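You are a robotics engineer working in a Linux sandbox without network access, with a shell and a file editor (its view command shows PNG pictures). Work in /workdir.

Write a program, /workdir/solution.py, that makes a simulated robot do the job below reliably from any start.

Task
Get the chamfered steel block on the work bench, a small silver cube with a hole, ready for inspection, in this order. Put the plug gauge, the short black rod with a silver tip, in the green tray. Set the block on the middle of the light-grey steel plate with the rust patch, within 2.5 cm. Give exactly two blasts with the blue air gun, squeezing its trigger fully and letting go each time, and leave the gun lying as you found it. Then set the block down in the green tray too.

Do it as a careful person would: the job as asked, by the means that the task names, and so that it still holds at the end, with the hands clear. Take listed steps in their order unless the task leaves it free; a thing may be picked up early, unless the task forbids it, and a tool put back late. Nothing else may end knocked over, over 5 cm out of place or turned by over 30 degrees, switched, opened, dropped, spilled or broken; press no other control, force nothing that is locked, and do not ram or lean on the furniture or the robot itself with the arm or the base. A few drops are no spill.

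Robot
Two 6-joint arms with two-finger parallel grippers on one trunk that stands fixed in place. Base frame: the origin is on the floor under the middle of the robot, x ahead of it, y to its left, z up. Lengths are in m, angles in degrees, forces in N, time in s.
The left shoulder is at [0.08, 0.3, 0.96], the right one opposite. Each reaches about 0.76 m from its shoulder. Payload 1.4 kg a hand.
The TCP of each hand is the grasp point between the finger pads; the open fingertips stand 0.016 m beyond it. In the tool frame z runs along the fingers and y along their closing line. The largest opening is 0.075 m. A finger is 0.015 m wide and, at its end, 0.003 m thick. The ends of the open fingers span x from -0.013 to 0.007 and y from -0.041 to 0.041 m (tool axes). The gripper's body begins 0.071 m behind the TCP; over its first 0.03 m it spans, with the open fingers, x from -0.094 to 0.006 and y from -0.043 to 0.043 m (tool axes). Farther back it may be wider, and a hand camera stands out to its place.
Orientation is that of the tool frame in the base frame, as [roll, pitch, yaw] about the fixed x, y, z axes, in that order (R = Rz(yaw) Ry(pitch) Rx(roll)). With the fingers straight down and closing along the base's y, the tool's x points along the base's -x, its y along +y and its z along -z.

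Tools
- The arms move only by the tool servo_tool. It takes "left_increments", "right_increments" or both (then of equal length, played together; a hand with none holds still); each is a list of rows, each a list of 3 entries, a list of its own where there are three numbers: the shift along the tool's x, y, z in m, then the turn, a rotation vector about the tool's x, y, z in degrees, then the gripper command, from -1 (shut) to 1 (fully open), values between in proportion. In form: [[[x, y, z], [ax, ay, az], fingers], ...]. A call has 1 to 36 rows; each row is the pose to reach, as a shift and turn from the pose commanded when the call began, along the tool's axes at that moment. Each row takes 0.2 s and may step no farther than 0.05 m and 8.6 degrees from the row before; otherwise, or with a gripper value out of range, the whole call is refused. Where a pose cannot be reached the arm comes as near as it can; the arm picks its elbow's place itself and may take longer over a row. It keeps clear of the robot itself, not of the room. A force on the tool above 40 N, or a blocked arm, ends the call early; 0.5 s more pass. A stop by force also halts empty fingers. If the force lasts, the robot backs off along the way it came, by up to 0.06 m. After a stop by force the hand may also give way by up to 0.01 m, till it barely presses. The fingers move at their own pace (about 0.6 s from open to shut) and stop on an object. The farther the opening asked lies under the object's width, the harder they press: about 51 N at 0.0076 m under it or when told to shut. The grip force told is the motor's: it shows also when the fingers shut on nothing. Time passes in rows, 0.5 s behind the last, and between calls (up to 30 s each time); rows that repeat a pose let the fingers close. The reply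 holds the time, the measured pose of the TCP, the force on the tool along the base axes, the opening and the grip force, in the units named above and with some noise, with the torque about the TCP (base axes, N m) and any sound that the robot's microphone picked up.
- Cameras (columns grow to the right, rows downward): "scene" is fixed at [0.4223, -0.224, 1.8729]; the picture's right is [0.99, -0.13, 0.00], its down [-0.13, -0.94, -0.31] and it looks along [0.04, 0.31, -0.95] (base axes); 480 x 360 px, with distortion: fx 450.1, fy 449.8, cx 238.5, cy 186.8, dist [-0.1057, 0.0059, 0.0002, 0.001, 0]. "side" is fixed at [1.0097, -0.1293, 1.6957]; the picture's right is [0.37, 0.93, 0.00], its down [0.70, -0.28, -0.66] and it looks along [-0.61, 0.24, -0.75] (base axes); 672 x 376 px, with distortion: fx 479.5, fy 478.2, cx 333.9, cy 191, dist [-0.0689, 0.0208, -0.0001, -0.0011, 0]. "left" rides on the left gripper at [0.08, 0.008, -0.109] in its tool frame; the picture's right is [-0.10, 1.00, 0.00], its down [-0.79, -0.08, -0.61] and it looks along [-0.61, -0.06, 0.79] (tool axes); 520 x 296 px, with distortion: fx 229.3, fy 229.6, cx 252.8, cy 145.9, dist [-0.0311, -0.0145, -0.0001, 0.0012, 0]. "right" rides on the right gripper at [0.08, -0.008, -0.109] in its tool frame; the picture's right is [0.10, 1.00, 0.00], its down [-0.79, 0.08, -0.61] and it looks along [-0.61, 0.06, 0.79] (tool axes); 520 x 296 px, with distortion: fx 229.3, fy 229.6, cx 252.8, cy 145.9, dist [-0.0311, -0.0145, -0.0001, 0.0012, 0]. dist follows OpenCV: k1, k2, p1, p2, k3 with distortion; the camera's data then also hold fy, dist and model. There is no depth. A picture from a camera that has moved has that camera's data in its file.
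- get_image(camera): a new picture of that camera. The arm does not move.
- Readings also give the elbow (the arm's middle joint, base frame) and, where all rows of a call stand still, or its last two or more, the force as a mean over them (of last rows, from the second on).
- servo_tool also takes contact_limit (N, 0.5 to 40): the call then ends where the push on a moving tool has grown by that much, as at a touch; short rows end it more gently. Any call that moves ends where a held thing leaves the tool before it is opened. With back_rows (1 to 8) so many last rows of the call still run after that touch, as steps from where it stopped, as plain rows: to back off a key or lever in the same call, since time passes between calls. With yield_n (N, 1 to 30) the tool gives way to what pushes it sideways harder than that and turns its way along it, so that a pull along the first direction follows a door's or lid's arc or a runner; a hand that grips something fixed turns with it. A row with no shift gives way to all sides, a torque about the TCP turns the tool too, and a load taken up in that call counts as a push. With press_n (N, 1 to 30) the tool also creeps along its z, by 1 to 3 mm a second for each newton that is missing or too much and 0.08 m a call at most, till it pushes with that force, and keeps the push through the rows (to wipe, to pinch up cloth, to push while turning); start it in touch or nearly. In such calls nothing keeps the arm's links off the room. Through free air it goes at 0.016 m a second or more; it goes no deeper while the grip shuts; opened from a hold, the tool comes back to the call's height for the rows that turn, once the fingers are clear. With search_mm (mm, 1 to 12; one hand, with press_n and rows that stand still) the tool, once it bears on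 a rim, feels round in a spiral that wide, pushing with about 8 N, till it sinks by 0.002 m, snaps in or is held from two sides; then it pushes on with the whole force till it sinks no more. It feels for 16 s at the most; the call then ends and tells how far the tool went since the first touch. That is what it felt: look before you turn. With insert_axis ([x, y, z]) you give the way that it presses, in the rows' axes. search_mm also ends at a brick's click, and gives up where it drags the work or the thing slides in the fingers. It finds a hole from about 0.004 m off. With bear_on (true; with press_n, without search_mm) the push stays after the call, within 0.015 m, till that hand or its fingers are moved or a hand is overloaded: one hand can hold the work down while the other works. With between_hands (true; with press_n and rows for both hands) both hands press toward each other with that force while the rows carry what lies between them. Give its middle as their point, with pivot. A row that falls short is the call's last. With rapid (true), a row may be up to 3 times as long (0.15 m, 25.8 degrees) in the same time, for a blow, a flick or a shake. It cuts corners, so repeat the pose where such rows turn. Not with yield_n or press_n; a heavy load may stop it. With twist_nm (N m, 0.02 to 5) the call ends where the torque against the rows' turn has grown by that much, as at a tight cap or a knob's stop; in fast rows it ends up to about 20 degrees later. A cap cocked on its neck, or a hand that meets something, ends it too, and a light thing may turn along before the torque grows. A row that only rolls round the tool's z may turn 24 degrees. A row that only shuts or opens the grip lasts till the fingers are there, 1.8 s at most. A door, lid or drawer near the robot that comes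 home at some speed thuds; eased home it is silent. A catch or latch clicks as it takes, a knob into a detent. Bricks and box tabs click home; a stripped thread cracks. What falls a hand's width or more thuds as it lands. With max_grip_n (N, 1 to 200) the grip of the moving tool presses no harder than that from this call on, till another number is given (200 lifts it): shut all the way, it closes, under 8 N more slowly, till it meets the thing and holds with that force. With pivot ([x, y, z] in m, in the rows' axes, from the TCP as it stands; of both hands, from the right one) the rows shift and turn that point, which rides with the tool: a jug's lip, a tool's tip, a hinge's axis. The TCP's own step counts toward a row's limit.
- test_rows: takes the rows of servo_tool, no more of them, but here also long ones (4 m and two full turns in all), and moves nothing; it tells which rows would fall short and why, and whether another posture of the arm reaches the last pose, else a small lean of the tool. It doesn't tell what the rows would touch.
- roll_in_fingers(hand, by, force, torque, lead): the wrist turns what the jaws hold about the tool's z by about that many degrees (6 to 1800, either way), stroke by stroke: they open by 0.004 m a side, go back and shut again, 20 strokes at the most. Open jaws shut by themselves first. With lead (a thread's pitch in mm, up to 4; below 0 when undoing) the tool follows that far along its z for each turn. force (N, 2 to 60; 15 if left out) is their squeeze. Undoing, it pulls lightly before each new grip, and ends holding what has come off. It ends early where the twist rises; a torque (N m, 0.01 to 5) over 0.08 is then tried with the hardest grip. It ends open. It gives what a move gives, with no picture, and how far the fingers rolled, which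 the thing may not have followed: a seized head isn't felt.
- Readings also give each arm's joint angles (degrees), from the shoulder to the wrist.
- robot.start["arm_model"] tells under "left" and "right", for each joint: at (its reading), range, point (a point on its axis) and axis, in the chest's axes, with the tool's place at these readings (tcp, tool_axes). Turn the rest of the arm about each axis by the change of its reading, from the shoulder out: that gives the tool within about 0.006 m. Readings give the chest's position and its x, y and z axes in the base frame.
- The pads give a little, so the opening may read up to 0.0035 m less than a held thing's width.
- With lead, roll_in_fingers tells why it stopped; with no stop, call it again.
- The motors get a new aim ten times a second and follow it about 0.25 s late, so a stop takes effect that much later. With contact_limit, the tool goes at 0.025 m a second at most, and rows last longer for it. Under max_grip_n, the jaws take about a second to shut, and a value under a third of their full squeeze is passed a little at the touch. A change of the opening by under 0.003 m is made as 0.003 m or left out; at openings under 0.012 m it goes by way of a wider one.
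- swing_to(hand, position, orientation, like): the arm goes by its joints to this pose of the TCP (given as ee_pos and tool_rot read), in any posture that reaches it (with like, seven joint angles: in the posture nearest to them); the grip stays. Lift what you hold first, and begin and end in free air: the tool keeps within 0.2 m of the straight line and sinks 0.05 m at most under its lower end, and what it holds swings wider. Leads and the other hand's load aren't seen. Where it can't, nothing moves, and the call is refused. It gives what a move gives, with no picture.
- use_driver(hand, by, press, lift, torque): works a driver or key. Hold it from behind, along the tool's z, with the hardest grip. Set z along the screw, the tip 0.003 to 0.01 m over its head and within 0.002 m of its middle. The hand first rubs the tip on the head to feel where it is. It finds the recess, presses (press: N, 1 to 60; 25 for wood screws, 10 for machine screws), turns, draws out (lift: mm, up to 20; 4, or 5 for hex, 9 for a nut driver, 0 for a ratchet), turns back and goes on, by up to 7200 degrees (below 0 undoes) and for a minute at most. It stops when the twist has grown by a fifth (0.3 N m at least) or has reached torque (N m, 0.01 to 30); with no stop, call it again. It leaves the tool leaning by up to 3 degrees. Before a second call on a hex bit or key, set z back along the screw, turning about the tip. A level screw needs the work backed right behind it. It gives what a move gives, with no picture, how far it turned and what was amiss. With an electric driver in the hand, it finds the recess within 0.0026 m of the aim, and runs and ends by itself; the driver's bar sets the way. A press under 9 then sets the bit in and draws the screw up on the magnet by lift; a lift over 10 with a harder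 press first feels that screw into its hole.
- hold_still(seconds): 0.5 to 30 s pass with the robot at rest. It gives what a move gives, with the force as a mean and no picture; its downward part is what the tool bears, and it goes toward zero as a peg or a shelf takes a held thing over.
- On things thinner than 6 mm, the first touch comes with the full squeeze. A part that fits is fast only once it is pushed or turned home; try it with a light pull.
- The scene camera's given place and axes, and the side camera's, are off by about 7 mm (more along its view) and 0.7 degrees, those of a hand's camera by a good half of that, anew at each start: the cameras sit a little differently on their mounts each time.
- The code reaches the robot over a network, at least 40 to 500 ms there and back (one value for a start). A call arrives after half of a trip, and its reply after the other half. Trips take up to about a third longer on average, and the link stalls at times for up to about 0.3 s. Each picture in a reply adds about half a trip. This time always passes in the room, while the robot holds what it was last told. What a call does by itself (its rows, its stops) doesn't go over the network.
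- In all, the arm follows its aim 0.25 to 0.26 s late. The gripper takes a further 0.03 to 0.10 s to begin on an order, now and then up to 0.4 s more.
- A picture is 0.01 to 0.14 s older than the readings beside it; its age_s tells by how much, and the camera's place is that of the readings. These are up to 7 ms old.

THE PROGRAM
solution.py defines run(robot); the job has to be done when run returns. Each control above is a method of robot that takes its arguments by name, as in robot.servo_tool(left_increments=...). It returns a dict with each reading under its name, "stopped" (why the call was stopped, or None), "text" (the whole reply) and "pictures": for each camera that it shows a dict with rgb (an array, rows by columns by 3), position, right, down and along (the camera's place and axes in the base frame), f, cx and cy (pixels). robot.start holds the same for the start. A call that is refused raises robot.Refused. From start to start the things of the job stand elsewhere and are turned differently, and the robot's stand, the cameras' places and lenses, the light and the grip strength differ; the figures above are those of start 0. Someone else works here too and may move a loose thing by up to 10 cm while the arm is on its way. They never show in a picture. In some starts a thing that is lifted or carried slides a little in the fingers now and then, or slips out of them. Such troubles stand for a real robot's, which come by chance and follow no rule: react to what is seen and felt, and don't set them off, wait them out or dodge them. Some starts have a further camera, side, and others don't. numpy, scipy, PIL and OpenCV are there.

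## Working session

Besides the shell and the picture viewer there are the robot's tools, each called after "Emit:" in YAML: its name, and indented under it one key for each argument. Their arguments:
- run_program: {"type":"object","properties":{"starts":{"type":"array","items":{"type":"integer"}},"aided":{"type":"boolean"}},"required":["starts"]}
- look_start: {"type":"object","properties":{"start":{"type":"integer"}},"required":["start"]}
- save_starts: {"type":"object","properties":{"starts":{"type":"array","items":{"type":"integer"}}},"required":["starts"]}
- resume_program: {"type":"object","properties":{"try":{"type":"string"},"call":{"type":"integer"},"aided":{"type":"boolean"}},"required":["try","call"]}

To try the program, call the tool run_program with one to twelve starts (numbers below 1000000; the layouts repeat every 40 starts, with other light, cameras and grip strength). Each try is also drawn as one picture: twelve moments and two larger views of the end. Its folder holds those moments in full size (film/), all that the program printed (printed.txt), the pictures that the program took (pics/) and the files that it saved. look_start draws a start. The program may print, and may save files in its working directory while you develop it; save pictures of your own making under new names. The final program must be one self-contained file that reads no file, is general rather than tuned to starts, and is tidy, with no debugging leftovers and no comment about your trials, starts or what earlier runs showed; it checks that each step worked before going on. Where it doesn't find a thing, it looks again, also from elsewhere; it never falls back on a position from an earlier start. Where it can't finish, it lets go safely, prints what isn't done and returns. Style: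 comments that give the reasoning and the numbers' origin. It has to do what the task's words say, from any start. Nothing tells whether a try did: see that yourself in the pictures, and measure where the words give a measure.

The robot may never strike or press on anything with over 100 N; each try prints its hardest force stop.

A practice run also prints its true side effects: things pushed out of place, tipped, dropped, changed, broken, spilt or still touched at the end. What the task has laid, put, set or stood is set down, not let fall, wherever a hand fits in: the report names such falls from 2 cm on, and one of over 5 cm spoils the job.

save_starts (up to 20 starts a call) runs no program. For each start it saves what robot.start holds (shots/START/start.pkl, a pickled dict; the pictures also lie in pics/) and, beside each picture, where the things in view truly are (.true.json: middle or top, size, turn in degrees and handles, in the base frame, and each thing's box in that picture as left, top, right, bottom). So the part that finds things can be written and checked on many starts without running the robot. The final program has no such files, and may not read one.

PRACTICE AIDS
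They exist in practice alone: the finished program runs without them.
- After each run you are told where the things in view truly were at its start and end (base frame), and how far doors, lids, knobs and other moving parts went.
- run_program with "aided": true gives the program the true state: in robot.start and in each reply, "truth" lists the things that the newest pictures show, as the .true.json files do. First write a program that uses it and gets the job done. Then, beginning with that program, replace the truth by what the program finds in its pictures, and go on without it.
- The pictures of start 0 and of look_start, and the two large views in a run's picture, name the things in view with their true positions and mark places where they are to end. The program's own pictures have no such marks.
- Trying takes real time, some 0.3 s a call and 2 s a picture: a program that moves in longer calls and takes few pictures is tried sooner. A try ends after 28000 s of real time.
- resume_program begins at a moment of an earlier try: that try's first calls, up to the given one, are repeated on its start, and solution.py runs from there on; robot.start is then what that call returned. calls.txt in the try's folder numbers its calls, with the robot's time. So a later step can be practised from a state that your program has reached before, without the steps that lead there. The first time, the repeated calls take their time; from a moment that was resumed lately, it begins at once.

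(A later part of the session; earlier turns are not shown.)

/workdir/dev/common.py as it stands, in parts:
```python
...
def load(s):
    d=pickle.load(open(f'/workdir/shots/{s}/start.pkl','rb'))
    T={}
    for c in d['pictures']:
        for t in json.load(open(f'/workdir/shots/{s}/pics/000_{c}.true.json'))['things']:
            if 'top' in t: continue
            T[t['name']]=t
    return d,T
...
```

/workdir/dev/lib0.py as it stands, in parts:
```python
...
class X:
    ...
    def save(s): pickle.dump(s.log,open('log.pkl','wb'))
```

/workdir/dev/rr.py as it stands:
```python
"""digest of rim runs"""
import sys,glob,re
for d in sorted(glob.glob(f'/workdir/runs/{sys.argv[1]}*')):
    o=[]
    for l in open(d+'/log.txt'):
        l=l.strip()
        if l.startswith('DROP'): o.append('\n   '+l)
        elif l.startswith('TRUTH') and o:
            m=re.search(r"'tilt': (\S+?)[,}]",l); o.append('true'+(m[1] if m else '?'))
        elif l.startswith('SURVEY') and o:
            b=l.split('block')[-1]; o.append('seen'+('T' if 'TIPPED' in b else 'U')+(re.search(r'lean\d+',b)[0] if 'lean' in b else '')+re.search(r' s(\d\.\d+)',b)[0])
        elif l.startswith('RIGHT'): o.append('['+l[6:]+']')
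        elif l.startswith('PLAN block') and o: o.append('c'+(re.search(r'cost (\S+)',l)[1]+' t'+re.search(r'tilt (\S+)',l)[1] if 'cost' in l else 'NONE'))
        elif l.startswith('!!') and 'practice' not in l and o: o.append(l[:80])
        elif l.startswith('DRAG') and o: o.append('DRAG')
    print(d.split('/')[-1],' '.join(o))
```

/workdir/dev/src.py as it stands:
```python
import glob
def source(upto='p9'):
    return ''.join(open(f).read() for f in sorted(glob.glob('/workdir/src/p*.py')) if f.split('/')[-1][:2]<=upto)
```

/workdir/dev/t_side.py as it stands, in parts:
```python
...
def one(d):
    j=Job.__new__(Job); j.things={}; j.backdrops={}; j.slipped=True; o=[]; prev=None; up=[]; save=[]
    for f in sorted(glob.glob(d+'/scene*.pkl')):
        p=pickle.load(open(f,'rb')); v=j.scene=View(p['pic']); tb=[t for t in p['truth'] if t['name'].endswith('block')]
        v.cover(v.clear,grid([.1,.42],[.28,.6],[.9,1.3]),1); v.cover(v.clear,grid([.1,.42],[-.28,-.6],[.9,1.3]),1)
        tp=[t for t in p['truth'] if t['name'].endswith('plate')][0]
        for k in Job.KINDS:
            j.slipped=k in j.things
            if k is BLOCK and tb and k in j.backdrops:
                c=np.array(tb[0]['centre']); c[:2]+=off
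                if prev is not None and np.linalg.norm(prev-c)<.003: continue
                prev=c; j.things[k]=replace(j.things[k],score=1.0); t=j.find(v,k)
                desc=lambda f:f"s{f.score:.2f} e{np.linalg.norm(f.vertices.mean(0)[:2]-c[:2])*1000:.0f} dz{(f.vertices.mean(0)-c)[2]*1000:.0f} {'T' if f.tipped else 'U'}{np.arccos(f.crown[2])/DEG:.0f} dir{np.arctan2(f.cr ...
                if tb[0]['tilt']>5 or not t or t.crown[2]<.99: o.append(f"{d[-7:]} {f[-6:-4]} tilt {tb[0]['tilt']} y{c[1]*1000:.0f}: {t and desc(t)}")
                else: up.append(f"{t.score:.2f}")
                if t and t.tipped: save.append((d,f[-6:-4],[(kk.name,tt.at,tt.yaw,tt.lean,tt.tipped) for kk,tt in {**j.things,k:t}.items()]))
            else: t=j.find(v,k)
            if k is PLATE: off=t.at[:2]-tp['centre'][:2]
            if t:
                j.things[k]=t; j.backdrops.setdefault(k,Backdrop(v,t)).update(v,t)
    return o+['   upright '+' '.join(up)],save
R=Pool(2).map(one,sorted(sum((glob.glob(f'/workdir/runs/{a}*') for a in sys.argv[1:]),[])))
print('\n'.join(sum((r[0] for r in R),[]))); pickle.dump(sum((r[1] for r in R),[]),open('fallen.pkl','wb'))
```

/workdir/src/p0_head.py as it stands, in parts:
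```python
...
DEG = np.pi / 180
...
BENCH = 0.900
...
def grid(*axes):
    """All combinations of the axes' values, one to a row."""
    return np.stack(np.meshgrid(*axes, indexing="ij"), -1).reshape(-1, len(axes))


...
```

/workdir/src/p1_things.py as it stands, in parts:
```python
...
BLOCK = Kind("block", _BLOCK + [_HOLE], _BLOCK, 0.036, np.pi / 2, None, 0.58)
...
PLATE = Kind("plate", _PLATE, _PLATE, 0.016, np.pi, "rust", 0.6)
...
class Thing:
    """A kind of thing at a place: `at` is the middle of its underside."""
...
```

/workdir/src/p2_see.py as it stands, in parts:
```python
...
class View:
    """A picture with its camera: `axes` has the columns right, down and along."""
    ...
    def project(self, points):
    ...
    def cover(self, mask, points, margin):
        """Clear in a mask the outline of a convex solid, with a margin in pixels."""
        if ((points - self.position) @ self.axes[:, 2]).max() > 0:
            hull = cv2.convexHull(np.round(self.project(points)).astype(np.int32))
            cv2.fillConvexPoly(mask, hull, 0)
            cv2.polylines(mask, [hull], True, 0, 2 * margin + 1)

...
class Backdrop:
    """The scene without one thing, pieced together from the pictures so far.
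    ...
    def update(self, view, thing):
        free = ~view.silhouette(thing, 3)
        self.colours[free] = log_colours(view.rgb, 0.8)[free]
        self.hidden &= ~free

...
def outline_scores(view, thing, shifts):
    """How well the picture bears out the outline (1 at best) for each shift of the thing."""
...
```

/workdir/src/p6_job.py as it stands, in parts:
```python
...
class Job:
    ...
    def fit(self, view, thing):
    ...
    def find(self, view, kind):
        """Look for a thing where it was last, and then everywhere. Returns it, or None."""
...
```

Emit:
run_program:
  starts: [0,2,9,13,21,26,31,7]
  aided: true

```text
start 0: the program ran to its end; ended at 385 s after 261 calls; force stops 0; side effects: none; picture: runs/040_start0/film.png
truly, at the start (base frame, m): plug gauge middle [0.51, 0.0, 0.925], turned 180.0 degrees; green tray middle [0.56, 0.175, 0.914], turned -180.0 degrees; chamfered steel block middle [0.614, -0.118, 0.918], turned -118.0 degrees; steel plate middle [0.51, 0.0, 0.908], turned -90.0 degrees; blue air gun trigger middle [0.536, -0.18, 0.91], turned to -0.0 degrees (shut 0.0, open 14.0); green tray top [0.56, 0.175, 0.902], turned 179.0 degrees; air blow gun middle [0.503, -0.195, 0.911], turned -4.0 degrees; scrap tin middle [0.49, 0.48, 0.93], turned -180.0 degrees; steel slug middle [0.49, 0.499, 0.908], turned -180.0 degrees; wire brush middle [0.58, 0.66, 0.92], turned -100.0 degrees; vice jaw middle [0.738, 0.36, 0.943], slid to 0.0 (shut -0.03, open 0.052)
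truly, at the end (base frame, m): plug gauge middle [0.606, 0.137, 0.912], turned 172.0 degrees; green tray middle [0.56, 0.175, 0.914], turned -180.0 degrees; chamfered steel block middle [0.499, 0.15, 0.922], turned -134.0 degrees; steel plate middle [0.51, 0.0, 0.908], turned -90.0 degrees; blue air gun trigger middle [0.536, -0.18, 0.91], turned to -0.0 degrees (shut 0.0, open 14.0); green tray top [0.56, 0.175, 0.902], turned 179.0 degrees; scrap tin middle [0.49, 0.48, 0.93], turned -180.0 degrees; steel slug middle [0.49, 0.499, 0.908], turned -180.0 degrees; air blow gun middle [0.503, -0.195, 0.911], turned -4.0 degrees; wire brush middle [0.58, 0.66, 0.92], turned -100.0 degrees; vice jaw middle [0.738, 0.36, 0.943], slid to 0.0 (shut -0.03, open 0.052)
truly, parts that move: blue air gun trigger turns from 0 (shut) to 14 (open) degrees: -0 at the start, -0 to -0 on the way, -0 at the end; vice jaw slides from -30 (shut) to 52 (open) mm: 0 at the start, 0 to 0 on the way, 0 at the end; vice crank turns from 0 (shut) to 360 (open) degrees: 0 at the start, 0 to 0 on the way, 0 at the end
Looking again: practice drop
Looking again: practice drop
Done: the plug gauge and the block are in the tray, and two blasts were given.

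start 2: the program ran to its end; ended at 495 s after 355 calls; force stops 0; side effects: block done tipped; picture: runs/040_start2/film.png
truly, at the start (base frame, m): plug gauge middle [0.56, 0.0, 0.925], turned 180.0 degrees; green tray middle [0.647, 0.18, 0.914], turned 174.0 degrees; chamfered steel block middle [0.524, -0.105, 0.918], turned -21.0 degrees; steel plate middle [0.56, 0.0, 0.908], turned -90.0 degrees; blue air gun trigger middle [0.586, -0.18, 0.91], turned to -0.0 degrees (shut 0.0, open 14.0); green tray top [0.647, 0.18, 0.902], turned 172.0 degrees; steel slug middle [0.521, 0.48, 0.908], turned 180.0 degrees; air blow gun middle [0.553, -0.195, 0.911], turned -4.0 degrees; scrap tin middle [0.54, 0.48, 0.93], turned -180.0 degrees; steel slug middle [0.559, 0.48, 0.908], turned 180.0 degrees; steel slug middle [0.54, 0.499, 0.908], turned -180.0 degrees; vice jaw middle [0.788, 0.36, 0.943], slid to 0.0 (shut -0.03, open 0.052); wire brush middle [0.63, 0.66, 0.92], turned -100.0 degrees
truly, at the end (base frame, m): plug gauge middle [0.649, 0.136, 0.912], turned 154.0 degrees; green tray middle [0.647, 0.181, 0.914], turned 173.0 degrees; chamfered steel block middle [0.581, 0.196, 0.922], turned 169.0 degrees; steel plate middle [0.56, 0.0, 0.908], turned -90.0 degrees; blue air gun trigger middle [0.586, -0.18, 0.91], turned to -0.0 degrees (shut 0.0, open 14.0); green tray top [0.647, 0.181, 0.902], turned 172.0 degrees; steel slug middle [0.521, 0.48, 0.908], turned 180.0 degrees; scrap tin middle [0.54, 0.48, 0.93], turned -180.0 degrees; steel slug middle [0.54, 0.499, 0.908], turned -180.0 degrees; steel slug middle [0.559, 0.48, 0.908], turned 180.0 degrees; air blow gun middle [0.553, -0.195, 0.911], turned -4.0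 degrees; wire brush middle [0.63, 0.66, 0.92], turned -100.0 degrees
truly, parts that move: blue air gun trigger turns from 0 (shut) to 14 (open) degrees: -0 at the start, -0 to -0 on the way, -0 at the end; vice jaw slides from -30 (shut) to 52 (open) mm: 0 at the start, 0 to 0 on the way, 0 at the end; vice crank turns from 0 (shut) to 360 (open) degrees: 0 at the start, 0 to 0 on the way, 0 at the end
Looking again: the plug gauge isn't where it was
Looking again: practice drop
Looking again: the block isn't where it was
Looking again: practice drop
Done: the plug gauge and the block are in the tray, and two blasts were given.

start 9: the program ran to its end; ended at 473 s after 331 calls; force stops 0; side effects: none; picture: runs/040_start9/film.png
truly, at the start (base frame, m): plug gauge middle [0.51, 0.0, 0.925], turned 180.0 degrees; green tray middle [0.601, 0.185, 0.914], turned -1.0 degrees; chamfered steel block middle [0.52, -0.102, 0.918], turned -102.0 degrees; steel plate middle [0.51, 0.0, 0.908], turned -90.0 degrees; blue air gun trigger middle [0.536, -0.18, 0.91], turned to -0.0 degrees (shut 0.0, open 14.0); green tray top [0.601, 0.185, 0.902], turned -2.0 degrees; scrap tin middle [0.49, 0.48, 0.93], turned -180.0 degrees; air blow gun middle [0.503, -0.195, 0.911], turned -4.0 degrees; wire brush middle [0.58, 0.66, 0.92], turned -100.0 degrees; vice jaw middle [0.738, 0.36, 0.943], slid to 0.0 (shut -0.03, open 0.052)
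truly, at the end (base frame, m): plug gauge middle [0.633, 0.141, 0.912], turned 176.0 degrees; green tray middle [0.601, 0.185, 0.914], turned -1.0 degrees; chamfered steel block middle [0.532, 0.162, 0.922], turned -145.0 degrees; steel plate middle [0.51, 0.0, 0.908], turned -90.0 degrees; blue air gun trigger middle [0.536, -0.18, 0.91], turned to -0.0 degrees (shut 0.0, open 14.0); green tray top [0.601, 0.185, 0.902], turned -2.0 degrees; scrap tin middle [0.49, 0.48, 0.93], turned -180.0 degrees; air blow gun middle [0.503, -0.195, 0.911], turned -4.0 degrees; wire brush middle [0.58, 0.66, 0.92], turned -100.0 degrees; vice jaw middle [0.738, 0.36, 0.943], slid to 0.0 (shut -0.03, open 0.052)
truly, parts that move: blue air gun trigger turns from 0 (shut) to 14 (open) degrees: -0 at the start, -0 to -0 on the way, -0 at the end; vice jaw slides from -30 (shut) to 52 (open) mm: 0 at the start, 0 to 0 on the way, 0 at the end; vice crank turns from 0 (shut) to 360 (open) degrees: 0 at the start, 0 to 0 on the way, 0 at the end
Looking again: practice drop
Looking again: practice drop
Looking again: the block isn't where it was
Looking again: the block isn't where it was
Done: the plug gauge and the block are in the tray, and two blasts were given.

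start 13: the program ran to its end; ended at 563 s after 434 calls; force stops 0; side effects: none; picture: runs/040_start13/film.png
truly, at the start (base frame, m): plug gauge middle [0.51, 0.0, 0.925], turned 180.0 degrees; green tray middle [0.554, 0.2, 0.914], turned -180.0 degrees; chamfered steel block middle [0.611, -0.121, 0.918], turned -59.0 degrees; steel plate middle [0.51, 0.0, 0.908], turned -90.0 degrees; blue air gun trigger middle [0.536, -0.18, 0.91], turned to -0.0 degrees (shut 0.0, open 14.0); green tray top [0.554, 0.2, 0.902], turned 179.0 degrees; air blow gun middle [0.503, -0.195, 0.911], turned -4.0 degrees; scrap tin middle [0.49, 0.48, 0.93], turned -180.0 degrees; wire brush middle [0.58, 0.66, 0.92], turned -100.0 degrees; vice jaw middle [0.738, 0.36, 0.943], slid to 0.0 (shut -0.03, open 0.052)
truly, at the end (base frame, m): plug gauge middle [0.599, 0.162, 0.912], turned 176.0 degrees; green tray middle [0.554, 0.2, 0.914], turned -180.0 degrees; chamfered steel block middle [0.492, 0.167, 0.922], turned -15.0 degrees; steel plate middle [0.51, 0.0, 0.908], turned -90.0 degrees; blue air gun trigger middle [0.536, -0.18, 0.91], turned to -0.0 degrees (shut 0.0, open 14.0); green tray top [0.554, 0.2, 0.902], turned 179.0 degrees; scrap tin middle [0.49, 0.48, 0.93], turned -180.0 degrees; air blow gun middle [0.503, -0.195, 0.911], turned -4.0 degrees; wire brush middle [0.58, 0.66, 0.92], turned -100.0 degrees; vice jaw middle [0.738, 0.36, 0.943], slid to 0.0 (shut -0.03, open 0.052)
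truly, parts that move: blue air gun trigger turns from 0 (shut) to 14 (open) degrees: -0 at the start, -0 to -0 on the way, -0 at the end; vice jaw slides from -30 (shut) to 52 (open) mm: 0 at the start, 0 to 0 on the way, 0 at the end; vice crank turns from 0 (shut) to 360 (open) degrees: 0 at the start, 0 to 0 on the way, 0 at the end
Looking again: practice drop
Looking again: practice drop
Done: the plug gauge and the block are in the tray, and two blasts were given.

start 21: the program ran to its end; ended at 546 s after 385 calls; force stops 0; side effects: none; picture: runs/040_start21/film.png
truly, at the start (base frame, m): plug gauge middle [0.56, 0.0, 0.925], turned 180.0 degrees; green tray middle [0.621, 0.182, 0.914], turned -178.0 degrees; chamfered steel block middle [0.708, -0.04, 0.918], turned 165.0 degrees; steel plate middle [0.56, 0.0, 0.908], turned -90.0 degrees; blue air gun trigger middle [0.586, -0.18, 0.91], turned to -0.0 degrees (shut 0.0, open 14.0); green tray top [0.621, 0.182, 0.902], turned -179.0 degrees; steel slug middle [0.521, 0.48, 0.908], turned 180.0 degrees; air blow gun middle [0.553, -0.195, 0.911], turned -4.0 degrees; scrap tin middle [0.54, 0.48, 0.93], turned -180.0 degrees; steel slug middle [0.559, 0.48, 0.908], turned 180.0 degrees; steel slug middle [0.54, 0.499, 0.908], turned -180.0 degrees; wire brush middle [0.63, 0.66, 0.92], turned -100.0 degrees; vice jaw middle [0.788, 0.36, 0.943], slid to 0.0 (shut -0.03, open 0.052)
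truly, at the end (base frame, m): plug gauge middle [0.658, 0.157, 0.912], turned 157.0 degrees; green tray middle [0.621, 0.184, 0.914], turned -178.0 degrees; chamfered steel block middle [0.554, 0.147, 0.922], turned 94.0 degrees; steel plate middle [0.56, 0.0, 0.908], turned -90.0 degrees; blue air gun trigger middle [0.586, -0.18, 0.91], turned to -0.0 degrees (shut 0.0, open 14.0); green tray top [0.621, 0.184, 0.902], turned -179.0 degrees; steel slug middle [0.521, 0.48, 0.908], turned 180.0 degrees; scrap tin middle [0.54, 0.48, 0.93], turned -180.0 degrees; steel slug middle [0.54, 0.499, 0.908], turned -180.0 degrees; steel slug middle [0.559, 0.48, 0.908], turned 180.0 degrees; air blow gun middle [0.553, -0.195, 0.911], turned -4.0 degrees; wire brush middle [0.63, 0.66, 0.92], turned -100.0 degrees
truly, parts that move: blue air gun trigger turns from 0 (shut) to 14 (open) degrees: -0 at the start, -0 to -0 on the way, -0 at the end; vice jaw slides from -30 (shut) to 52 (open) mm: 0 at the start, 0 to 0 on the way, 0 at the end; vice crank turns from 0 (shut) to 360 (open) degrees: 0 at the start, 0 to 0 on the way, 0 at the end
Looking again: practice drop
Looking again: practice drop
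Done: the plug gauge and the block are in the tray, and two blasts were given.

start 26: the program ran to its end; ended at 477 s after 334 calls; force stops 0; side effects: block done tipped; picture: runs/040_start26/film.png
truly, at the start (base frame, m): plug gauge middle [0.51, -0.05, 0.925], turned 180.0 degrees; green tray middle [0.551, 0.146, 0.914], turned 1.0 degrees; chamfered steel block middle [0.671, -0.196, 0.918], turned 120.0 degrees; steel plate middle [0.51, -0.05, 0.908], turned -90.0 degrees; blue air gun trigger middle [0.547, -0.245, 0.91], turned to -0.0 degrees (shut 0.0, open 14.0); green tray top [0.551, 0.146, 0.902], turned 0.0 degrees; steel slug middle [0.471, 0.43, 0.908], turned 180.0 degrees; steel slug middle [0.49, 0.411, 0.908], turned 180.0 degrees; scrap tin middle [0.49, 0.43, 0.93], turned -180.0 degrees; steel slug middle [0.49, 0.449, 0.908], turned -180.0 degrees; steel slug middle [0.509, 0.43, 0.908], turned 180.0 degrees; air blow gun middle [0.511, -0.243, 0.911], turned -30.0 degrees; wire brush middle [0.58, 0.61, 0.92], turned -100.0 degrees; vice jaw middle [0.738, 0.31, 0.943], slid to 0.0 (shut -0.03, open 0.052)
truly, at the end (base frame, m): plug gauge middle [0.602, 0.105, 0.912], turned 169.0 degrees; green tray middle [0.551, 0.147, 0.914], turned 0.0 degrees; chamfered steel block middle [0.507, 0.103, 0.922], turned -24.0 degrees; steel plate middle [0.51, -0.05, 0.908], turned -90.0 degrees; blue air gun trigger middle [0.547, -0.245, 0.91], turned to -0.0 degrees (shut 0.0, open 14.0); green tray top [0.551, 0.147, 0.902], turned -1.0 degrees; steel slug middle [0.471, 0.43, 0.908], turned 180.0 degrees; scrap tin middle [0.49, 0.43, 0.93], turned -180.0 degrees; steel slug middle [0.49, 0.411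, 0.908], turned 180.0 degrees; steel slug middle [0.49, 0.449, 0.908], turned -180.0 degrees; steel slug middle [0.509, 0.43, 0.908], turned 180.0 degrees; air blow gun middle [0.511, -0.243, 0.911], turned -30.0 degrees; wire brush middle [0.58, 0.61, 0.92], turned -100.0 degrees; vice jaw middle [0.738, 0.31, 0.943], slid to 0.0 (shut -0.03, open 0.052)
truly, parts that move: blue air gun trigger turns from 0 (shut) to 14 (open) degrees: -0 at the start, -0 to -0 on the way, -0 at the end; vice jaw slides from -30 (shut) to 52 (open) mm: 0 at the start, 0 to 0 on the way, 0 at the end; vice crank turns from 0 (shut) to 360 (open) degrees: 0 at the start, 0 to 0 on the way, 0 at the end
Looking again: practice drop
Looking again: the block isn't where it was
Looking again: practice drop
Done: the plug gauge and the block are in the tray, and two blasts were given.

start 31: the program ran to its end; ended at 539 s after 343 calls; force stops 0; side effects: block done tipped; picture: runs/040_start31/film.png
truly, at the start (base frame, m): plug gauge middle [0.61, 0.0, 0.925], turned 180.0 degrees; green tray middle [0.636, 0.19, 0.914], turned 177.0 degrees; chamfered steel block middle [0.651, -0.123, 0.918], turned 166.0 degrees; steel plate middle [0.61, 0.0, 0.908], turned -90.0 degrees; blue air gun trigger middle [0.636, -0.18, 0.91], turned to -0.0 degrees (shut 0.0, open 14.0); green tray top [0.636, 0.19, 0.902], turned 176.0 degrees; steel slug middle [0.571, 0.48, 0.908], turned 180.0 degrees; scrap tin middle [0.59, 0.48, 0.93], turned -180.0 degrees; air blow gun middle [0.603, -0.195, 0.911], turned -4.0 degrees; steel slug middle [0.59, 0.499, 0.908], turned -180.0 degrees; wire brush middle [0.68, 0.66, 0.92], turned -100.0 degrees; vice jaw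 middle [0.838, 0.36, 0.943], slid to 0.0 (shut -0.03, open 0.052)
truly, at the end (base frame, m): plug gauge middle [0.643, 0.15, 0.912], turned 172.0 degrees; green tray middle [0.637, 0.192, 0.914], turned 176.0 degrees; chamfered steel block middle [0.632, 0.124, 0.931], turned -8.0 degrees; steel plate middle [0.61, 0.0, 0.908], turned -90.0 degrees; blue air gun trigger middle [0.636, -0.18, 0.91], turned to -0.0 degrees (shut 0.0, open 14.0); green tray top [0.637, 0.192, 0.902], turned 175.0 degrees; steel slug middle [0.571, 0.48, 0.908], turned 180.0 degrees; scrap tin middle [0.59, 0.48, 0.93], turned -180.0 degrees; steel slug middle [0.59, 0.499, 0.908], turned -180.0 degrees; air blow gun middle [0.603, -0.195, 0.911], turned -4.0 degrees; wire brush middle [0.68, 0.66, 0.92], turned -100.0 degrees
truly, parts that move: blue air gun trigger turns from 0 (shut) to 14 (open) degrees: -0 at the start, -0 to -0 on the way, -0 at the end; vice jaw slides from -30 (shut) to 52 (open) mm: 0 at the start, 0 to 0 on the way, 0 at the end; vice crank turns from 0 (shut) to 360 (open) degrees: 0 at the start, 0 to 0 on the way, 0 at the end
Looking again: the plug gauge isn't where it was
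Looking again: practice drop
Looking again: the fingers didn't close on the block
Looking again: the fingers didn't close on the block
Looking again: practice drop
Done: the plug gauge and the block are in the tray, and two blasts were given.

start 7: the program ran to its end; ended at 530 s after 357 calls; force stops 0; side effects: none; picture: runs/040_start7/film.png
truly, at the start (base frame, m): plug gauge middle [0.51, -0.05, 0.925], turned 180.0 degrees; green tray middle [0.573, 0.156, 0.914], turned -24.0 degrees; chamfered steel block middle [0.682, -0.147, 0.918], turned 116.0 degrees; steel plate middle [0.51, -0.05, 0.908], turned -90.0 degrees; blue air gun trigger middle [0.536, -0.23, 0.91], turned to -0.0 degrees (shut 0.0, open 14.0); green tray top [0.573, 0.156, 0.902], turned -25.0 degrees; steel slug middle [0.471, 0.43, 0.908], turned 180.0 degrees; steel slug middle [0.49, 0.411, 0.908], turned 180.0 degrees; scrap tin middle [0.49, 0.43, 0.93], turned -180.0 degrees; steel slug middle [0.49, 0.449, 0.908], turned -180.0 degrees; air blow gun middle [0.503, -0.245, 0.911], turned -4.0 degrees; steel slug middle [0.509, 0.43, 0.908], turned 180.0 degrees; wire brush middle [0.58, 0.61, 0.92], turned -100.0 degrees; vice jaw middle [0.738, 0.31, 0.943], slid to 0.0 (shut -0.03, open 0.052)
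truly, at the end (base frame, m): plug gauge middle [0.6, 0.101, 0.912], turned 158.0 degrees; green tray middle [0.573, 0.156, 0.914], turned -24.0 degrees; chamfered steel block middle [0.503, 0.135, 0.922], turned -116.0 degrees; steel plate middle [0.51, -0.05, 0.908], turned -90.0 degrees; blue air gun trigger middle [0.536, -0.23, 0.91], turned to -0.0 degrees (shut 0.0, open 14.0); green tray top [0.573, 0.156, 0.902], turned -25.0 degrees; steel slug middle [0.471, 0.43, 0.908], turned 180.0 degrees; scrap tin middle [0.49, 0.43, 0.93], turned -180.0 degrees; steel slug middle [0.49, 0.411, 0.908], turned 180.0 degrees; steel slug middle [0.49, 0.449, 0.908], turned -180.0 degrees; steel slug middle [0.509, 0.43, 0.908], turned 180.0 degrees; air blow gun middle [0.503, -0.245, 0.911], turned -4.0 degrees; wire brush middle [0.58, 0.61, 0.92], turned -100.0 degrees; vice jaw middle [0.738, 0.31, 0.943], slid to 0.0 (shut -0.03, open 0.052)
truly, parts that move: blue air gun trigger turns from 0 (shut) to 14 (open) degrees: -0 at the start, -0 to -0 on the way, -0 at the end; vice jaw slides from -30 (shut) to 52 (open) mm: 0 at the start, 0 to 0 on the way, 0 at the end; vice crank turns from 0 (shut) to 360 (open) degrees: 0 at the start, 0 to 0 on the way, 0 at the end
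Looking again: practice drop
Looking again: practice drop
Done: the plug gauge and the block are in the tray, and two blasts were given.
```

```bash
cd /workdir/dev; python3 rr.py 040
```

```text
040_start0 
   DROP 1 inside -1 yaw -26 true0 seenU s0.83 c0.7 t30 true0 seenU s0.79 c0.1 t35 true0 seenU s0.83 c0.8 t35 
   DROP 2 inside -9 yaw -27 true23 seenUlean17 s0.76 c2.2 t44 true0 seenU s0.76
040_start13 
   DROP 1 inside 6 yaw -23 true90 seenT s0.84 [l>p T90 dir68 turn83] c3.5 t30 true90 seenT s0.75 [l>p T90 dir165 p18 r100 lean36] c3.9 t48 true0 seenU s0.86 c0.9 t30 true0 seenU s0.88 c0.0 t30 true0 seenU s0.85 c0.0 t35 true0 seenU s0.84 c0.9 t30 
   DROP 2 inside -10 yaw -24 true57 seenT s0.69 [r>p T90 dir-89 p18 r100 lean36] c5.3 t48 true0 seenU s0.81 c0.9 t30 true0 seenU s0.89
040_start2 
   DROP 1 inside 4 yaw -20 true90 seenU s0.69 c5.2 t44 !! put the block isn't where it was true90 seenU s0.69 c5.3 t40 true90 seenT s0.73 [r>p T90 dir-124 p18 r-100 lean36] c4.3 t48 true180 seenU s0.80 c0.1 t35 true180 seenU s0.80 c1.2 t35 
   DROP 2 inside -10 yaw -17 true122 seenTlean29 s0.59 [r>p T61 dir-100 p30 r-85 lean25] c4.2 t55 true180 seenU s0.79 c1.3 t35 true180 seenU s0.80
040_start21 
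   DROP 1 inside 4 yaw -12 true62 seenTlean39 s0.52 [r>p T51 dir-90 p30 r-85 lean28] c6.6 t58 true0 seenU s0.84 c1.1 t40 true0 seenU s0.83 c0.2 t40 true0 seenU s0.85 c1.0 t40 
   DROP 2 inside 4 yaw -17 true29 seenTlean31 s0.60 [l>p T90 dir1 turn91] c24.8 t55 true0 seenU s0.88 c1.5 t48 true0 seenU s0.83
040_start26 
   DROP 1 inside 2 yaw -31 true90 seenT s0.81 [r>p T90 dir-88 p18 r100 lean36] c5.9 t48 !! put the block isn't where it was true90 seenT s0.81 [r>p T90 dir-88 p18 r100 lean36] c5.8 t48 true180 seenU s0.88 c1.0 t40 true180 seenU s0.90 c0.0 t35 true180 seenU s0.90 c0.9 t35 
   DROP 2 inside 7 yaw -29 true142 seenUlean39 s0.65 c3.3 t30 true180 seenU s0.90
040_start31 
   DROP 1 inside -11 yaw -27 true56 seenU s0.63 c4.3 t55 !! put the fingers didn't close on the block true58 seenU s0.60 c3.3 t52 !! put the fingers didn't close on the block true61 seenTlean26 s0.66 [r>p T66 dir-88 p18 r-100 lean37] c13.1 t55 true0 seenU s0.76 c1.8 t48 true0 seenU s0.79 c0.6 t48 true0 seenU s0.79 c1.8 t48 
   DROP 2 inside 6 yaw -17 true61 seenU s0.68
040_start7 
   DROP 1 inside -8 yaw -4 true90 seenT s0.79 [r>p T90 dir-112 p18 r100 lean37] c5.0 t48 true0 seenU s0.80 c1.5 t44 true0 seenU s0.83 c0.2 t40 true0 seenU s0.86 c1.2 t40 
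   DROP 2 inside 2 yaw -1 true90 seenT s0.80 [r>p T90 dir-114 p18 r100 lean36] c4.1 t48 true0 seenU s0.84 c1.5 t44 true0 seenU s0.83
040_start9 
   DROP 1 inside 8 yaw -16 true90 seenT s0.84 [l>p T90 dir119 p18 r100 lean36] c5.0 t48 true0 seenU s0.85 c0.9 t35 true0 seenU s0.91 c0.1 t30 true0 seenU s0.80 c0.9 t30 
   DROP 2 inside -15 yaw -16 true16 seenU s0.78 c3.3 t44 !! put the block isn't where it was true19 seenU s0.75 c3.2 t48 !! put the block isn't where it was true19 seenU s0.75 c3.2 t52 true0 seenU s0.93
```

```bash
cd /workdir/dev; ls ../runs/040_start26/pics | grep -v json | tr '\n' ' ' | head -c 1500; grep -n "TRUTH\|DROP" ../runs/040_start26/log.txt | cut -c1-260; grep -n "TRUTH\|DROP" ../runs/040_start2/log.txt | cut -c1-260
```

```text
000_left.png 000_right.png 000_scene.png 000_side.png 004_scene.png 008_left.png 013_right.png 020_left.png 024_left.png 037_left.png 040_left.png 044_left.png 046_left.png 047_scene.png 063_scene.png 068_right.png 071_right.png 086_right.png 089_right.png 091_right.png 093_right.png 095_right.png 096_scene.png 114_scene.png 119_left.png 122_left.png 147_scene.png 152_right.png 155_right.png 156_scene.png 159_scene.png 164_right.png 167_right.png 168_scene.png 184_right.png 186_right.png 187_scene.png 202_scene.png 207_right.png 210_right.png 222_right.png 224_right.png 227_right.png 229_right.png 231_right.png 232_scene.png 247_scene.png 251_left.png 254_left.png 266_left.png 269_left.png 272_left.png 274_left.png 276_left.png 279_left.png 280_scene.png 295_scene.png 299_left.png 302_left.png 325_scene.png 329_left.png 330_scene.png 333_left.png 334_scene.png 345_left.png 349_left.png 351_left.png 352_scene.png 367_scene.png 3:TRUTH [{'centre': [0.671, -0.196, 0.918], 'size': [0.042, 0.042, 0.036], 'yaw': 120.0, 'tilt': 0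, 'foot_top_z': [0.9, 0.936]}]
63:TRUTH [{'centre': [0.671, -0.196, 0.918], 'size': [0.042, 0.042, 0.036], 'yaw': 120.0, 'tilt': 0, 'foot_top_z': [0.9, 0.936]}]
128:TRUTH [{'centre': [0.511, -0.049, 0.934], 'size': [0.042, 0.042, 0.036], 'yaw': 138.0, 'tilt': 0, 'foot_top_z': [0.916, 0.952]}]
163:DROP 1 inside 2 yaw -31
169:TRUTH [{'centre': [0.506, 0.026, 0.921], 'size': [0.042, 0.042, 0.036], 'yaw': -178.0, 'tilt': 90, 'foot_top_z': [0.9, 0.942]}]
185:TRUTH [{'centre': [0.506, 0.026, 0.921], 'size': [0.042, 0.042, 0.036], 'yaw': -178.0, 'tilt': 90, 'foot_top_z': [0.9, 0.942]}]
242:TRUTH [{'centre': [0.528, -0.052, 0.934], 'size': [0.042, 0.042, 0.036], 'yaw': 26.0, 'tilt': 180, 'foot_top_z': [0.916, 0.952]}]
302:TRUTH [{'centre': [0.496, 0.114, 0.922], 'size': [0.042, 0.042, 0.036], 'yaw': 42.0, 'tilt': 180, 'foot_top_z': [0.904, 0.94]}]
368:TRUTH [{'centre': [0.514, -0.048, 0.934], 'size': [0.042, 0.042, 0.036], 'yaw': -38.0, 'tilt': 180, 'foot_top_z': [0.916, 0.952]}]
402:DROP 2 inside 7 yaw -29
408:TRUTH [{'centre': [0.48, 0.068, 0.936], 'size': [0.042, 0.042, 0.036], 'yaw': -49.0, 'tilt': 142, 'foot_top_z': [0.904, 0.968]}]
467:TRUTH [{'centre': [0.507, 0.103, 0.922], 'size': [0.042, 0.042, 0.036], 'yaw': -24.0, 'tilt': 180, 'foot_top_z': [0.904, 0.94]}]
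3:TRUTH [{'centre': [0.524, -0.105, 0.918], 'size': [0.042, 0.042, 0.036], 'yaw': -21.0, 'tilt': 0, 'foot_top_z': [0.9, 0.936]}]
21:TRUTH [{'centre': [0.524, -0.105, 0.918], 'size': [0.042, 0.042, 0.036], 'yaw': -21.0, 'tilt': 0, 'foot_top_z': [0.9, 0.936]}]
77:TRUTH [{'centre': [0.524, -0.105, 0.918], 'size': [0.042, 0.042, 0.036], 'yaw': -21.0, 'tilt': 0, 'foot_top_z': [0.9, 0.936]}]
129:TRUTH [{'centre': [0.563, 0.006, 0.934], 'size': [0.042, 0.042, 0.036], 'yaw': -40.0, 'tilt': 0, 'foot_top_z': [0.916, 0.952]}]
157:DROP 1 inside 4 yaw -20
163:TRUTH [{'centre': [0.596, 0.128, 0.925], 'size': [0.042, 0.042, 0.036], 'yaw': -29.0, 'tilt': 90, 'foot_top_z': [0.904, 0.946]}]
174:TRUTH [{'centre': [0.596, 0.128, 0.925], 'size': [0.042, 0.042, 0.036], 'yaw': -29.0, 'tilt': 90, 'foot_top_z': [0.904, 0.946]}]
236:TRUTH [{'centre': [0.562, 0.0, 0.937], 'size': [0.042, 0.042, 0.036], 'yaw': -31.0, 'tilt': 90, 'foot_top_z': [0.916, 0.958]}]
289:TRUTH [{'centre': [0.554, 0.022, 0.934], 'size': [0.042, 0.042, 0.036], 'yaw': 63.0, 'tilt': 180, 'foot_top_z': [0.916, 0.952]}]
340:TRUTH [{'centre': [0.562, 0.003, 0.934], 'size': [0.042, 0.042, 0.036], 'yaw': 60.0, 'tilt': 180, 'foot_top_z': [0.916, 0.952]}]
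374:DROP 2 inside -10 yaw -17
379:TRUTH [{'centre': [0.552, 0.069, 0.928], 'size': [0.042, 0.042, 0.036], 'yaw': 90.0, 'tilt': 122, 'foot_top_z': [0.9, 0.957]}]
438:TRUTH [{'centre': [0.57, 0.009, 0.934], 'size': [0.042, 0.042, 0.036], 'yaw': 148.0, 'tilt': 180, 'foot_top_z': [0.916, 0.952]}]
496:TRUTH [{'centre': [0.581, 0.196, 0.922], 'size': [0.042, 0.042, 0.036], 'yaw': 169.0, 'tilt': 180, 'foot_top_z': [0.904, 0.94]}]
```

```bash
cd /workdir/dev; python3 - <<'E'
import cv2,numpy as np
fs=['040_start26/pics/122_left.png','040_start26/pics/302_left.png','040_start26/pics/155_right.png','040_start26/pics/167_right.png','040_start26/pics/086_right.png','040_start26/pics/351_left.png']
ims=[cv2.resize(cv2.imread('../runs/'+f)[60:260,130:380],None,fx=2.4,fy=2.4,interpolation=cv2.INTER_CUBIC) for f in fs]
cv2.imwrite('o.png',np.vstack([np.hstack(ims[:3]),np.hstack(ims[3:])]))
E
```

```text
(no output)
```

View /workdir/dev/o.png

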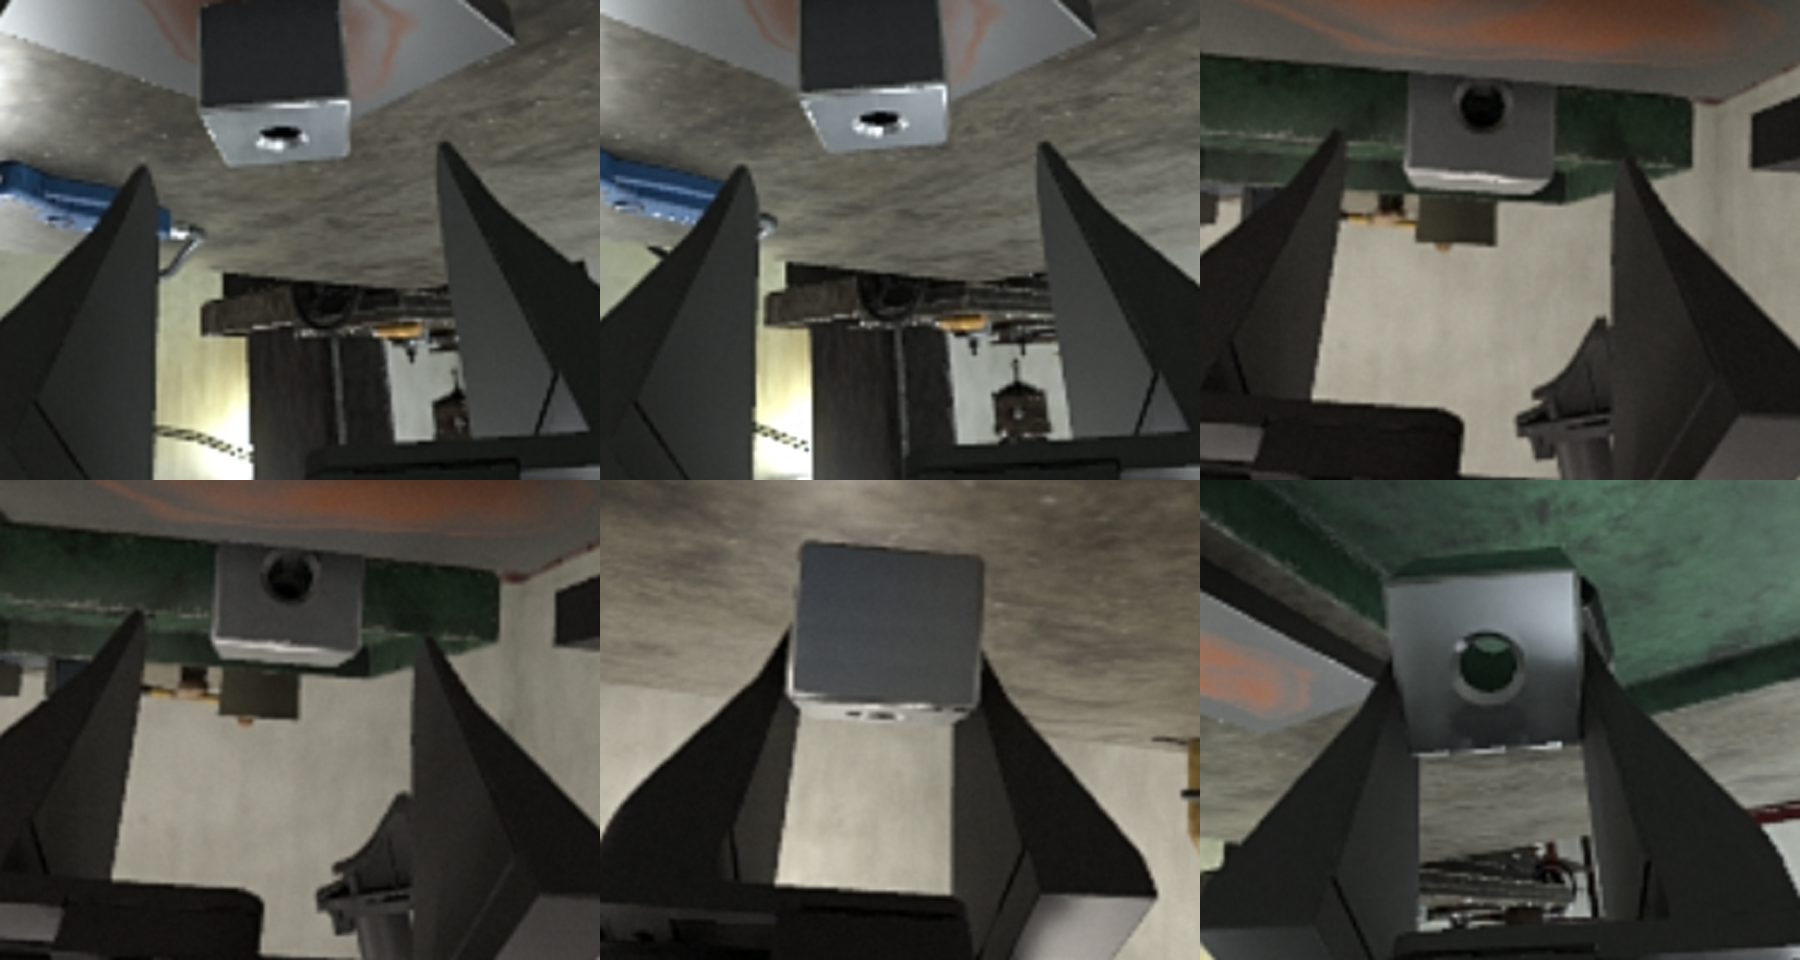

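```bash
cd /workdir/dev; cat > t_side2.py <<'E'
"""both hypotheses for each saved picture of a moved block; stores crops"""
import sys,glob,pickle,time
from multiprocessing import Pool
from src import source
exec(source('p9'))
def one(d):
    j=Job.__new__(Job); j.things={}; j.backdrops={}; j.slipped=False; prev=None; save=[]
    for f in sorted(glob.glob(d+'/scene*.pkl')):
        p=pickle.load(open(f,'rb')); v=j.scene=View(p['pic']); tb=[t for t in p['truth'] if t['name'].endswith('block')]
        v.cover(v.clear,grid([.1,.42],[.28,.6],[.9,1.3]),1); v.cover(v.clear,grid([.1,.42],[-.28,-.6],[.9,1.3]),1)
        tp=[t for t in p['truth'] if t['name'].endswith('plate')][0]
        for k in Job.KINDS[:4]:
            t=j.find(v,k)
            if k is PLATE: off=t.at[:2]-tp['centre'][:2]
            if t: j.things[k]=t; j.backdrops.setdefault(k,Backdrop(v,t)).update(v,t)
        if not tb: continue
        c=np.array(tb[0]['centre']); c[:2]+=off
        if prev is not None and np.linalg.norm(prev-c)<.003: continue
        prev=c
        save.append((d[-11:],f,tb[0]['tilt'],c,[(kk.name,tt.at,tt.yaw,tt.lean) for kk,tt in j.things.items()]))
    return save
R=Pool(2).map(one,sorted(sum((glob.glob(f'/workdir/runs/{a}*') for a in sys.argv[1:]),[])))
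pickle.dump(sum(R,[]),open('moved.pkl','wb')); print(len(sum(R,[])))
E
time python3 t_side2.py 036 038 040
cat > t_side3.py <<'E'
import sys,glob,pickle,time
from multiprocessing import Pool
from src import source
exec(source('p9'))
K={k.name:k for k in Job.KINDS}
def one(a):
    d,f,tilt,c,ths=a
    j=Job.__new__(Job); j.things={K[n]:Thing(K[n],at,yaw,lean) for n,at,yaw,lean in ths}
    v=View(pickle.load(open(f,'rb'))['pic']); g=np.array([*c[:2],BENCH])
    o=[]
    for tipped,period in [(False,90),(True,180)]:
        b=max((j.fit(v,Thing(BLOCK,g,yaw,tipped=tipped)) for yaw in np.arange(0,period,15)*DEG),key=lambda t:t.score)
        o.append(b)
    u,t=o
    hole=outline_scores(v,replace(u,kind=replace(BLOCK,parts=[_HOLE])),np.zeros((1,3)))[0]
    rim=outline_scores(v,replace(u,kind=replace(BLOCK,parts=_BLOCK)),np.zeros((1,3)))[0]
    px=v.project(c); crop=cv2.getRectSubPix(v.rgb,(40,40),tuple(map(float,px)))
    return (min(tilt,180-tilt),d,f[-6:-4],u.score,hole,rim,np.arccos(u.lean[2,2])/DEG,t.score,np.arccos(t.lean[2,2])/DEG,crop)
R=Pool(2).map(one,pickle.load(open('moved.pkl','rb'))); pickle.dump(R,open('both.pkl','wb'))
E
time python3 t_side3.py; python3 - <<'E'
import pickle,numpy as np
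R=pickle.load(open('/workdir/dev/both.pkl','rb'))
U=np.array([r[3:9] for r in R if r[0]<5]); print(len(U),'upright: min U,hole,rim',U[:,:3].min(0).round(2),'5%',np.percentile(U[:,:3],5,axis=0).round(2),'U-T sorted',np.sort(U[:,0]-U[:,4])[:12].round(2))
for r in sorted([r for r in R if r[0]>=5],key=lambda r:r[0]): print(r[0],r[1][-7:],r[2],'U%.2f h%.2f r%.2f l%.0f T%.2f l%.0f'%r[3:9])
E
```

```text
153
99 upright: min U,hole,rim [0.76 0.92 0.68] 5% [0.79 0.95 0.72] U-T sorted [0.03 0.03 0.03 0.03 0.04 0.05 0.05 0.05 0.05 0.05 0.05 0.06]
16 _start9 08 U0.72 h0.96 r0.63 l18 T0.72 l0
19 _start9 09 U0.76 h0.98 r0.67 l30 T0.71 l0
23 _start2 04 U0.75 h0.98 r0.66 l17 T0.55 l0
23 start21 06 U0.75 h0.97 r0.66 l19 T0.63 l19
23 _start0 07 U0.76 h0.97 r0.66 l17 T0.67 l19
26 start26 10 U0.76 h0.97 r0.67 l24 T0.69 l0
27 _start9 12 U0.88 h0.97 r0.84 l21 T0.74 l0
29 _start2 10 U0.75 h0.98 r0.66 l27 T0.62 l29
29 start26 08 U0.73 h0.97 r0.63 l24 T0.67 l0
29 start21 09 U0.67 h0.81 r0.62 l35 T0.56 l39
32 start13 04 U0.73 h0.96 r0.65 l34 T0.53 l39
38 start26 09 U0.71 h0.96 r0.61 l38 T0.52 l43
54 start26 04 U0.63 h0.88 r0.52 l27 T0.68 l29
56 _start2 05 U0.67 h0.80 r0.63 l31 T0.76 l33
56 start31 06 U0.45 h0.35 r0.49 l31 T0.55 l39
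57 start26 05 U0.67 h0.89 r0.57 l24 T0.69 l29
57 start31 05 U0.45 h0.21 r0.55 l29 T0.58 l38
57 start13 10 U0.48 h0.12 r0.62 l24 T0.69 l0
58 _start2 10 U0.42 h0.27 r0.47 l26 T0.56 l29
58 start31 07 U0.48 h0.32 r0.55 l29 T0.62 l29
60 start13 04 U0.52 h0.19 r0.64 l0 T0.74 l0
61 start26 06 U0.72 h0.90 r0.65 l24 T0.54 l39
61 start21 10 U0.41 h0.81 r0.26 l19 T0.50 l39
61 start21 11 U0.41 h0.84 r0.24 l17 T0.55 l39
61 start31 08 U0.62 h0.85 r0.53 l39 T0.60 l39
61 start31 12 U0.68 h0.86 r0.61 l0 T0.69 l0
62 start21 09 U0.37 h0.79 r0.21 l19 T0.50 l39
62 start21 05 U0.40 h0.75 r0.26 l19 T0.54 l35
63 _start2 09 U0.53 h0.18 r0.66 l26 T0.79 l28
89 start31 13 U0.40 h0.27 r0.45 l0 T0.76 l24
90 _start0 04 U0.47 h0.00 r0.65 l0 T0.71 l0
90 start13 07 U0.51 h-0.02 r0.71 l0 T0.79 l0
90 _start2 07 U0.67 h0.85 r0.60 l0 T0.73 l0
90 _start2 08 U0.65 h0.82 r0.59 l0 T0.74 l0
90 _start2 15 U0.46 h0.03 r0.64 l18 T0.69 l0
90 start26 07 U0.74 h0.80 r0.71 l0 T0.84 l0
90 start26 08 U0.75 h0.90 r0.67 l0 T0.86 l0
90 start26 13 U0.40 h-0.04 r0.61 l0 T0.77 l0
90 _start9 17 U0.72 h0.83 r0.68 l0 T0.87 l0
90 _start0 04 U0.39 h-0.01 r0.56 l0 T0.80 l0
90 _start2 12 U0.48 h-0.01 r0.69 l0 T0.73 l0
90 start21 15 U0.45 h-0.02 r0.62 l0 T0.71 l0
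90 start26 05 U0.79 h0.81 r0.77 l0 T0.85 l0
90 start26 06 U0.75 h0.89 r0.68 l0 T0.86 l0
90 start31 08 U0.40 h0.01 r0.55 l0 T0.74 l0
90 start31 11 U0.44 h-0.02 r0.61 l0 T0.73 l0
90 start13 04 U0.71 h0.82 r0.67 l0 T0.85 l0
90 start13 05 U0.62 h0.89 r0.52 l0 T0.75 l0
90 _start2 05 U0.69 h0.87 r0.63 l0 T0.70 l0
90 _start2 07 U0.65 h0.80 r0.60 l0 T0.73 l0
90 start26 04 U0.50 h-0.06 r0.75 l0 T0.81 l0
90 _start7 04 U0.65 h0.84 r0.58 l0 T0.79 l0
90 _start7 08 U0.45 h-0.03 r0.64 l0 T0.80 l0
90 _start9 04 U0.49 h-0.03 r0.69 l0 T0.84 l0
real	3m13.620s
user	6m6.778s
sys	0m1.011s

real	0m53.238s
user	1m40.763s
sys	0m1.328s
```

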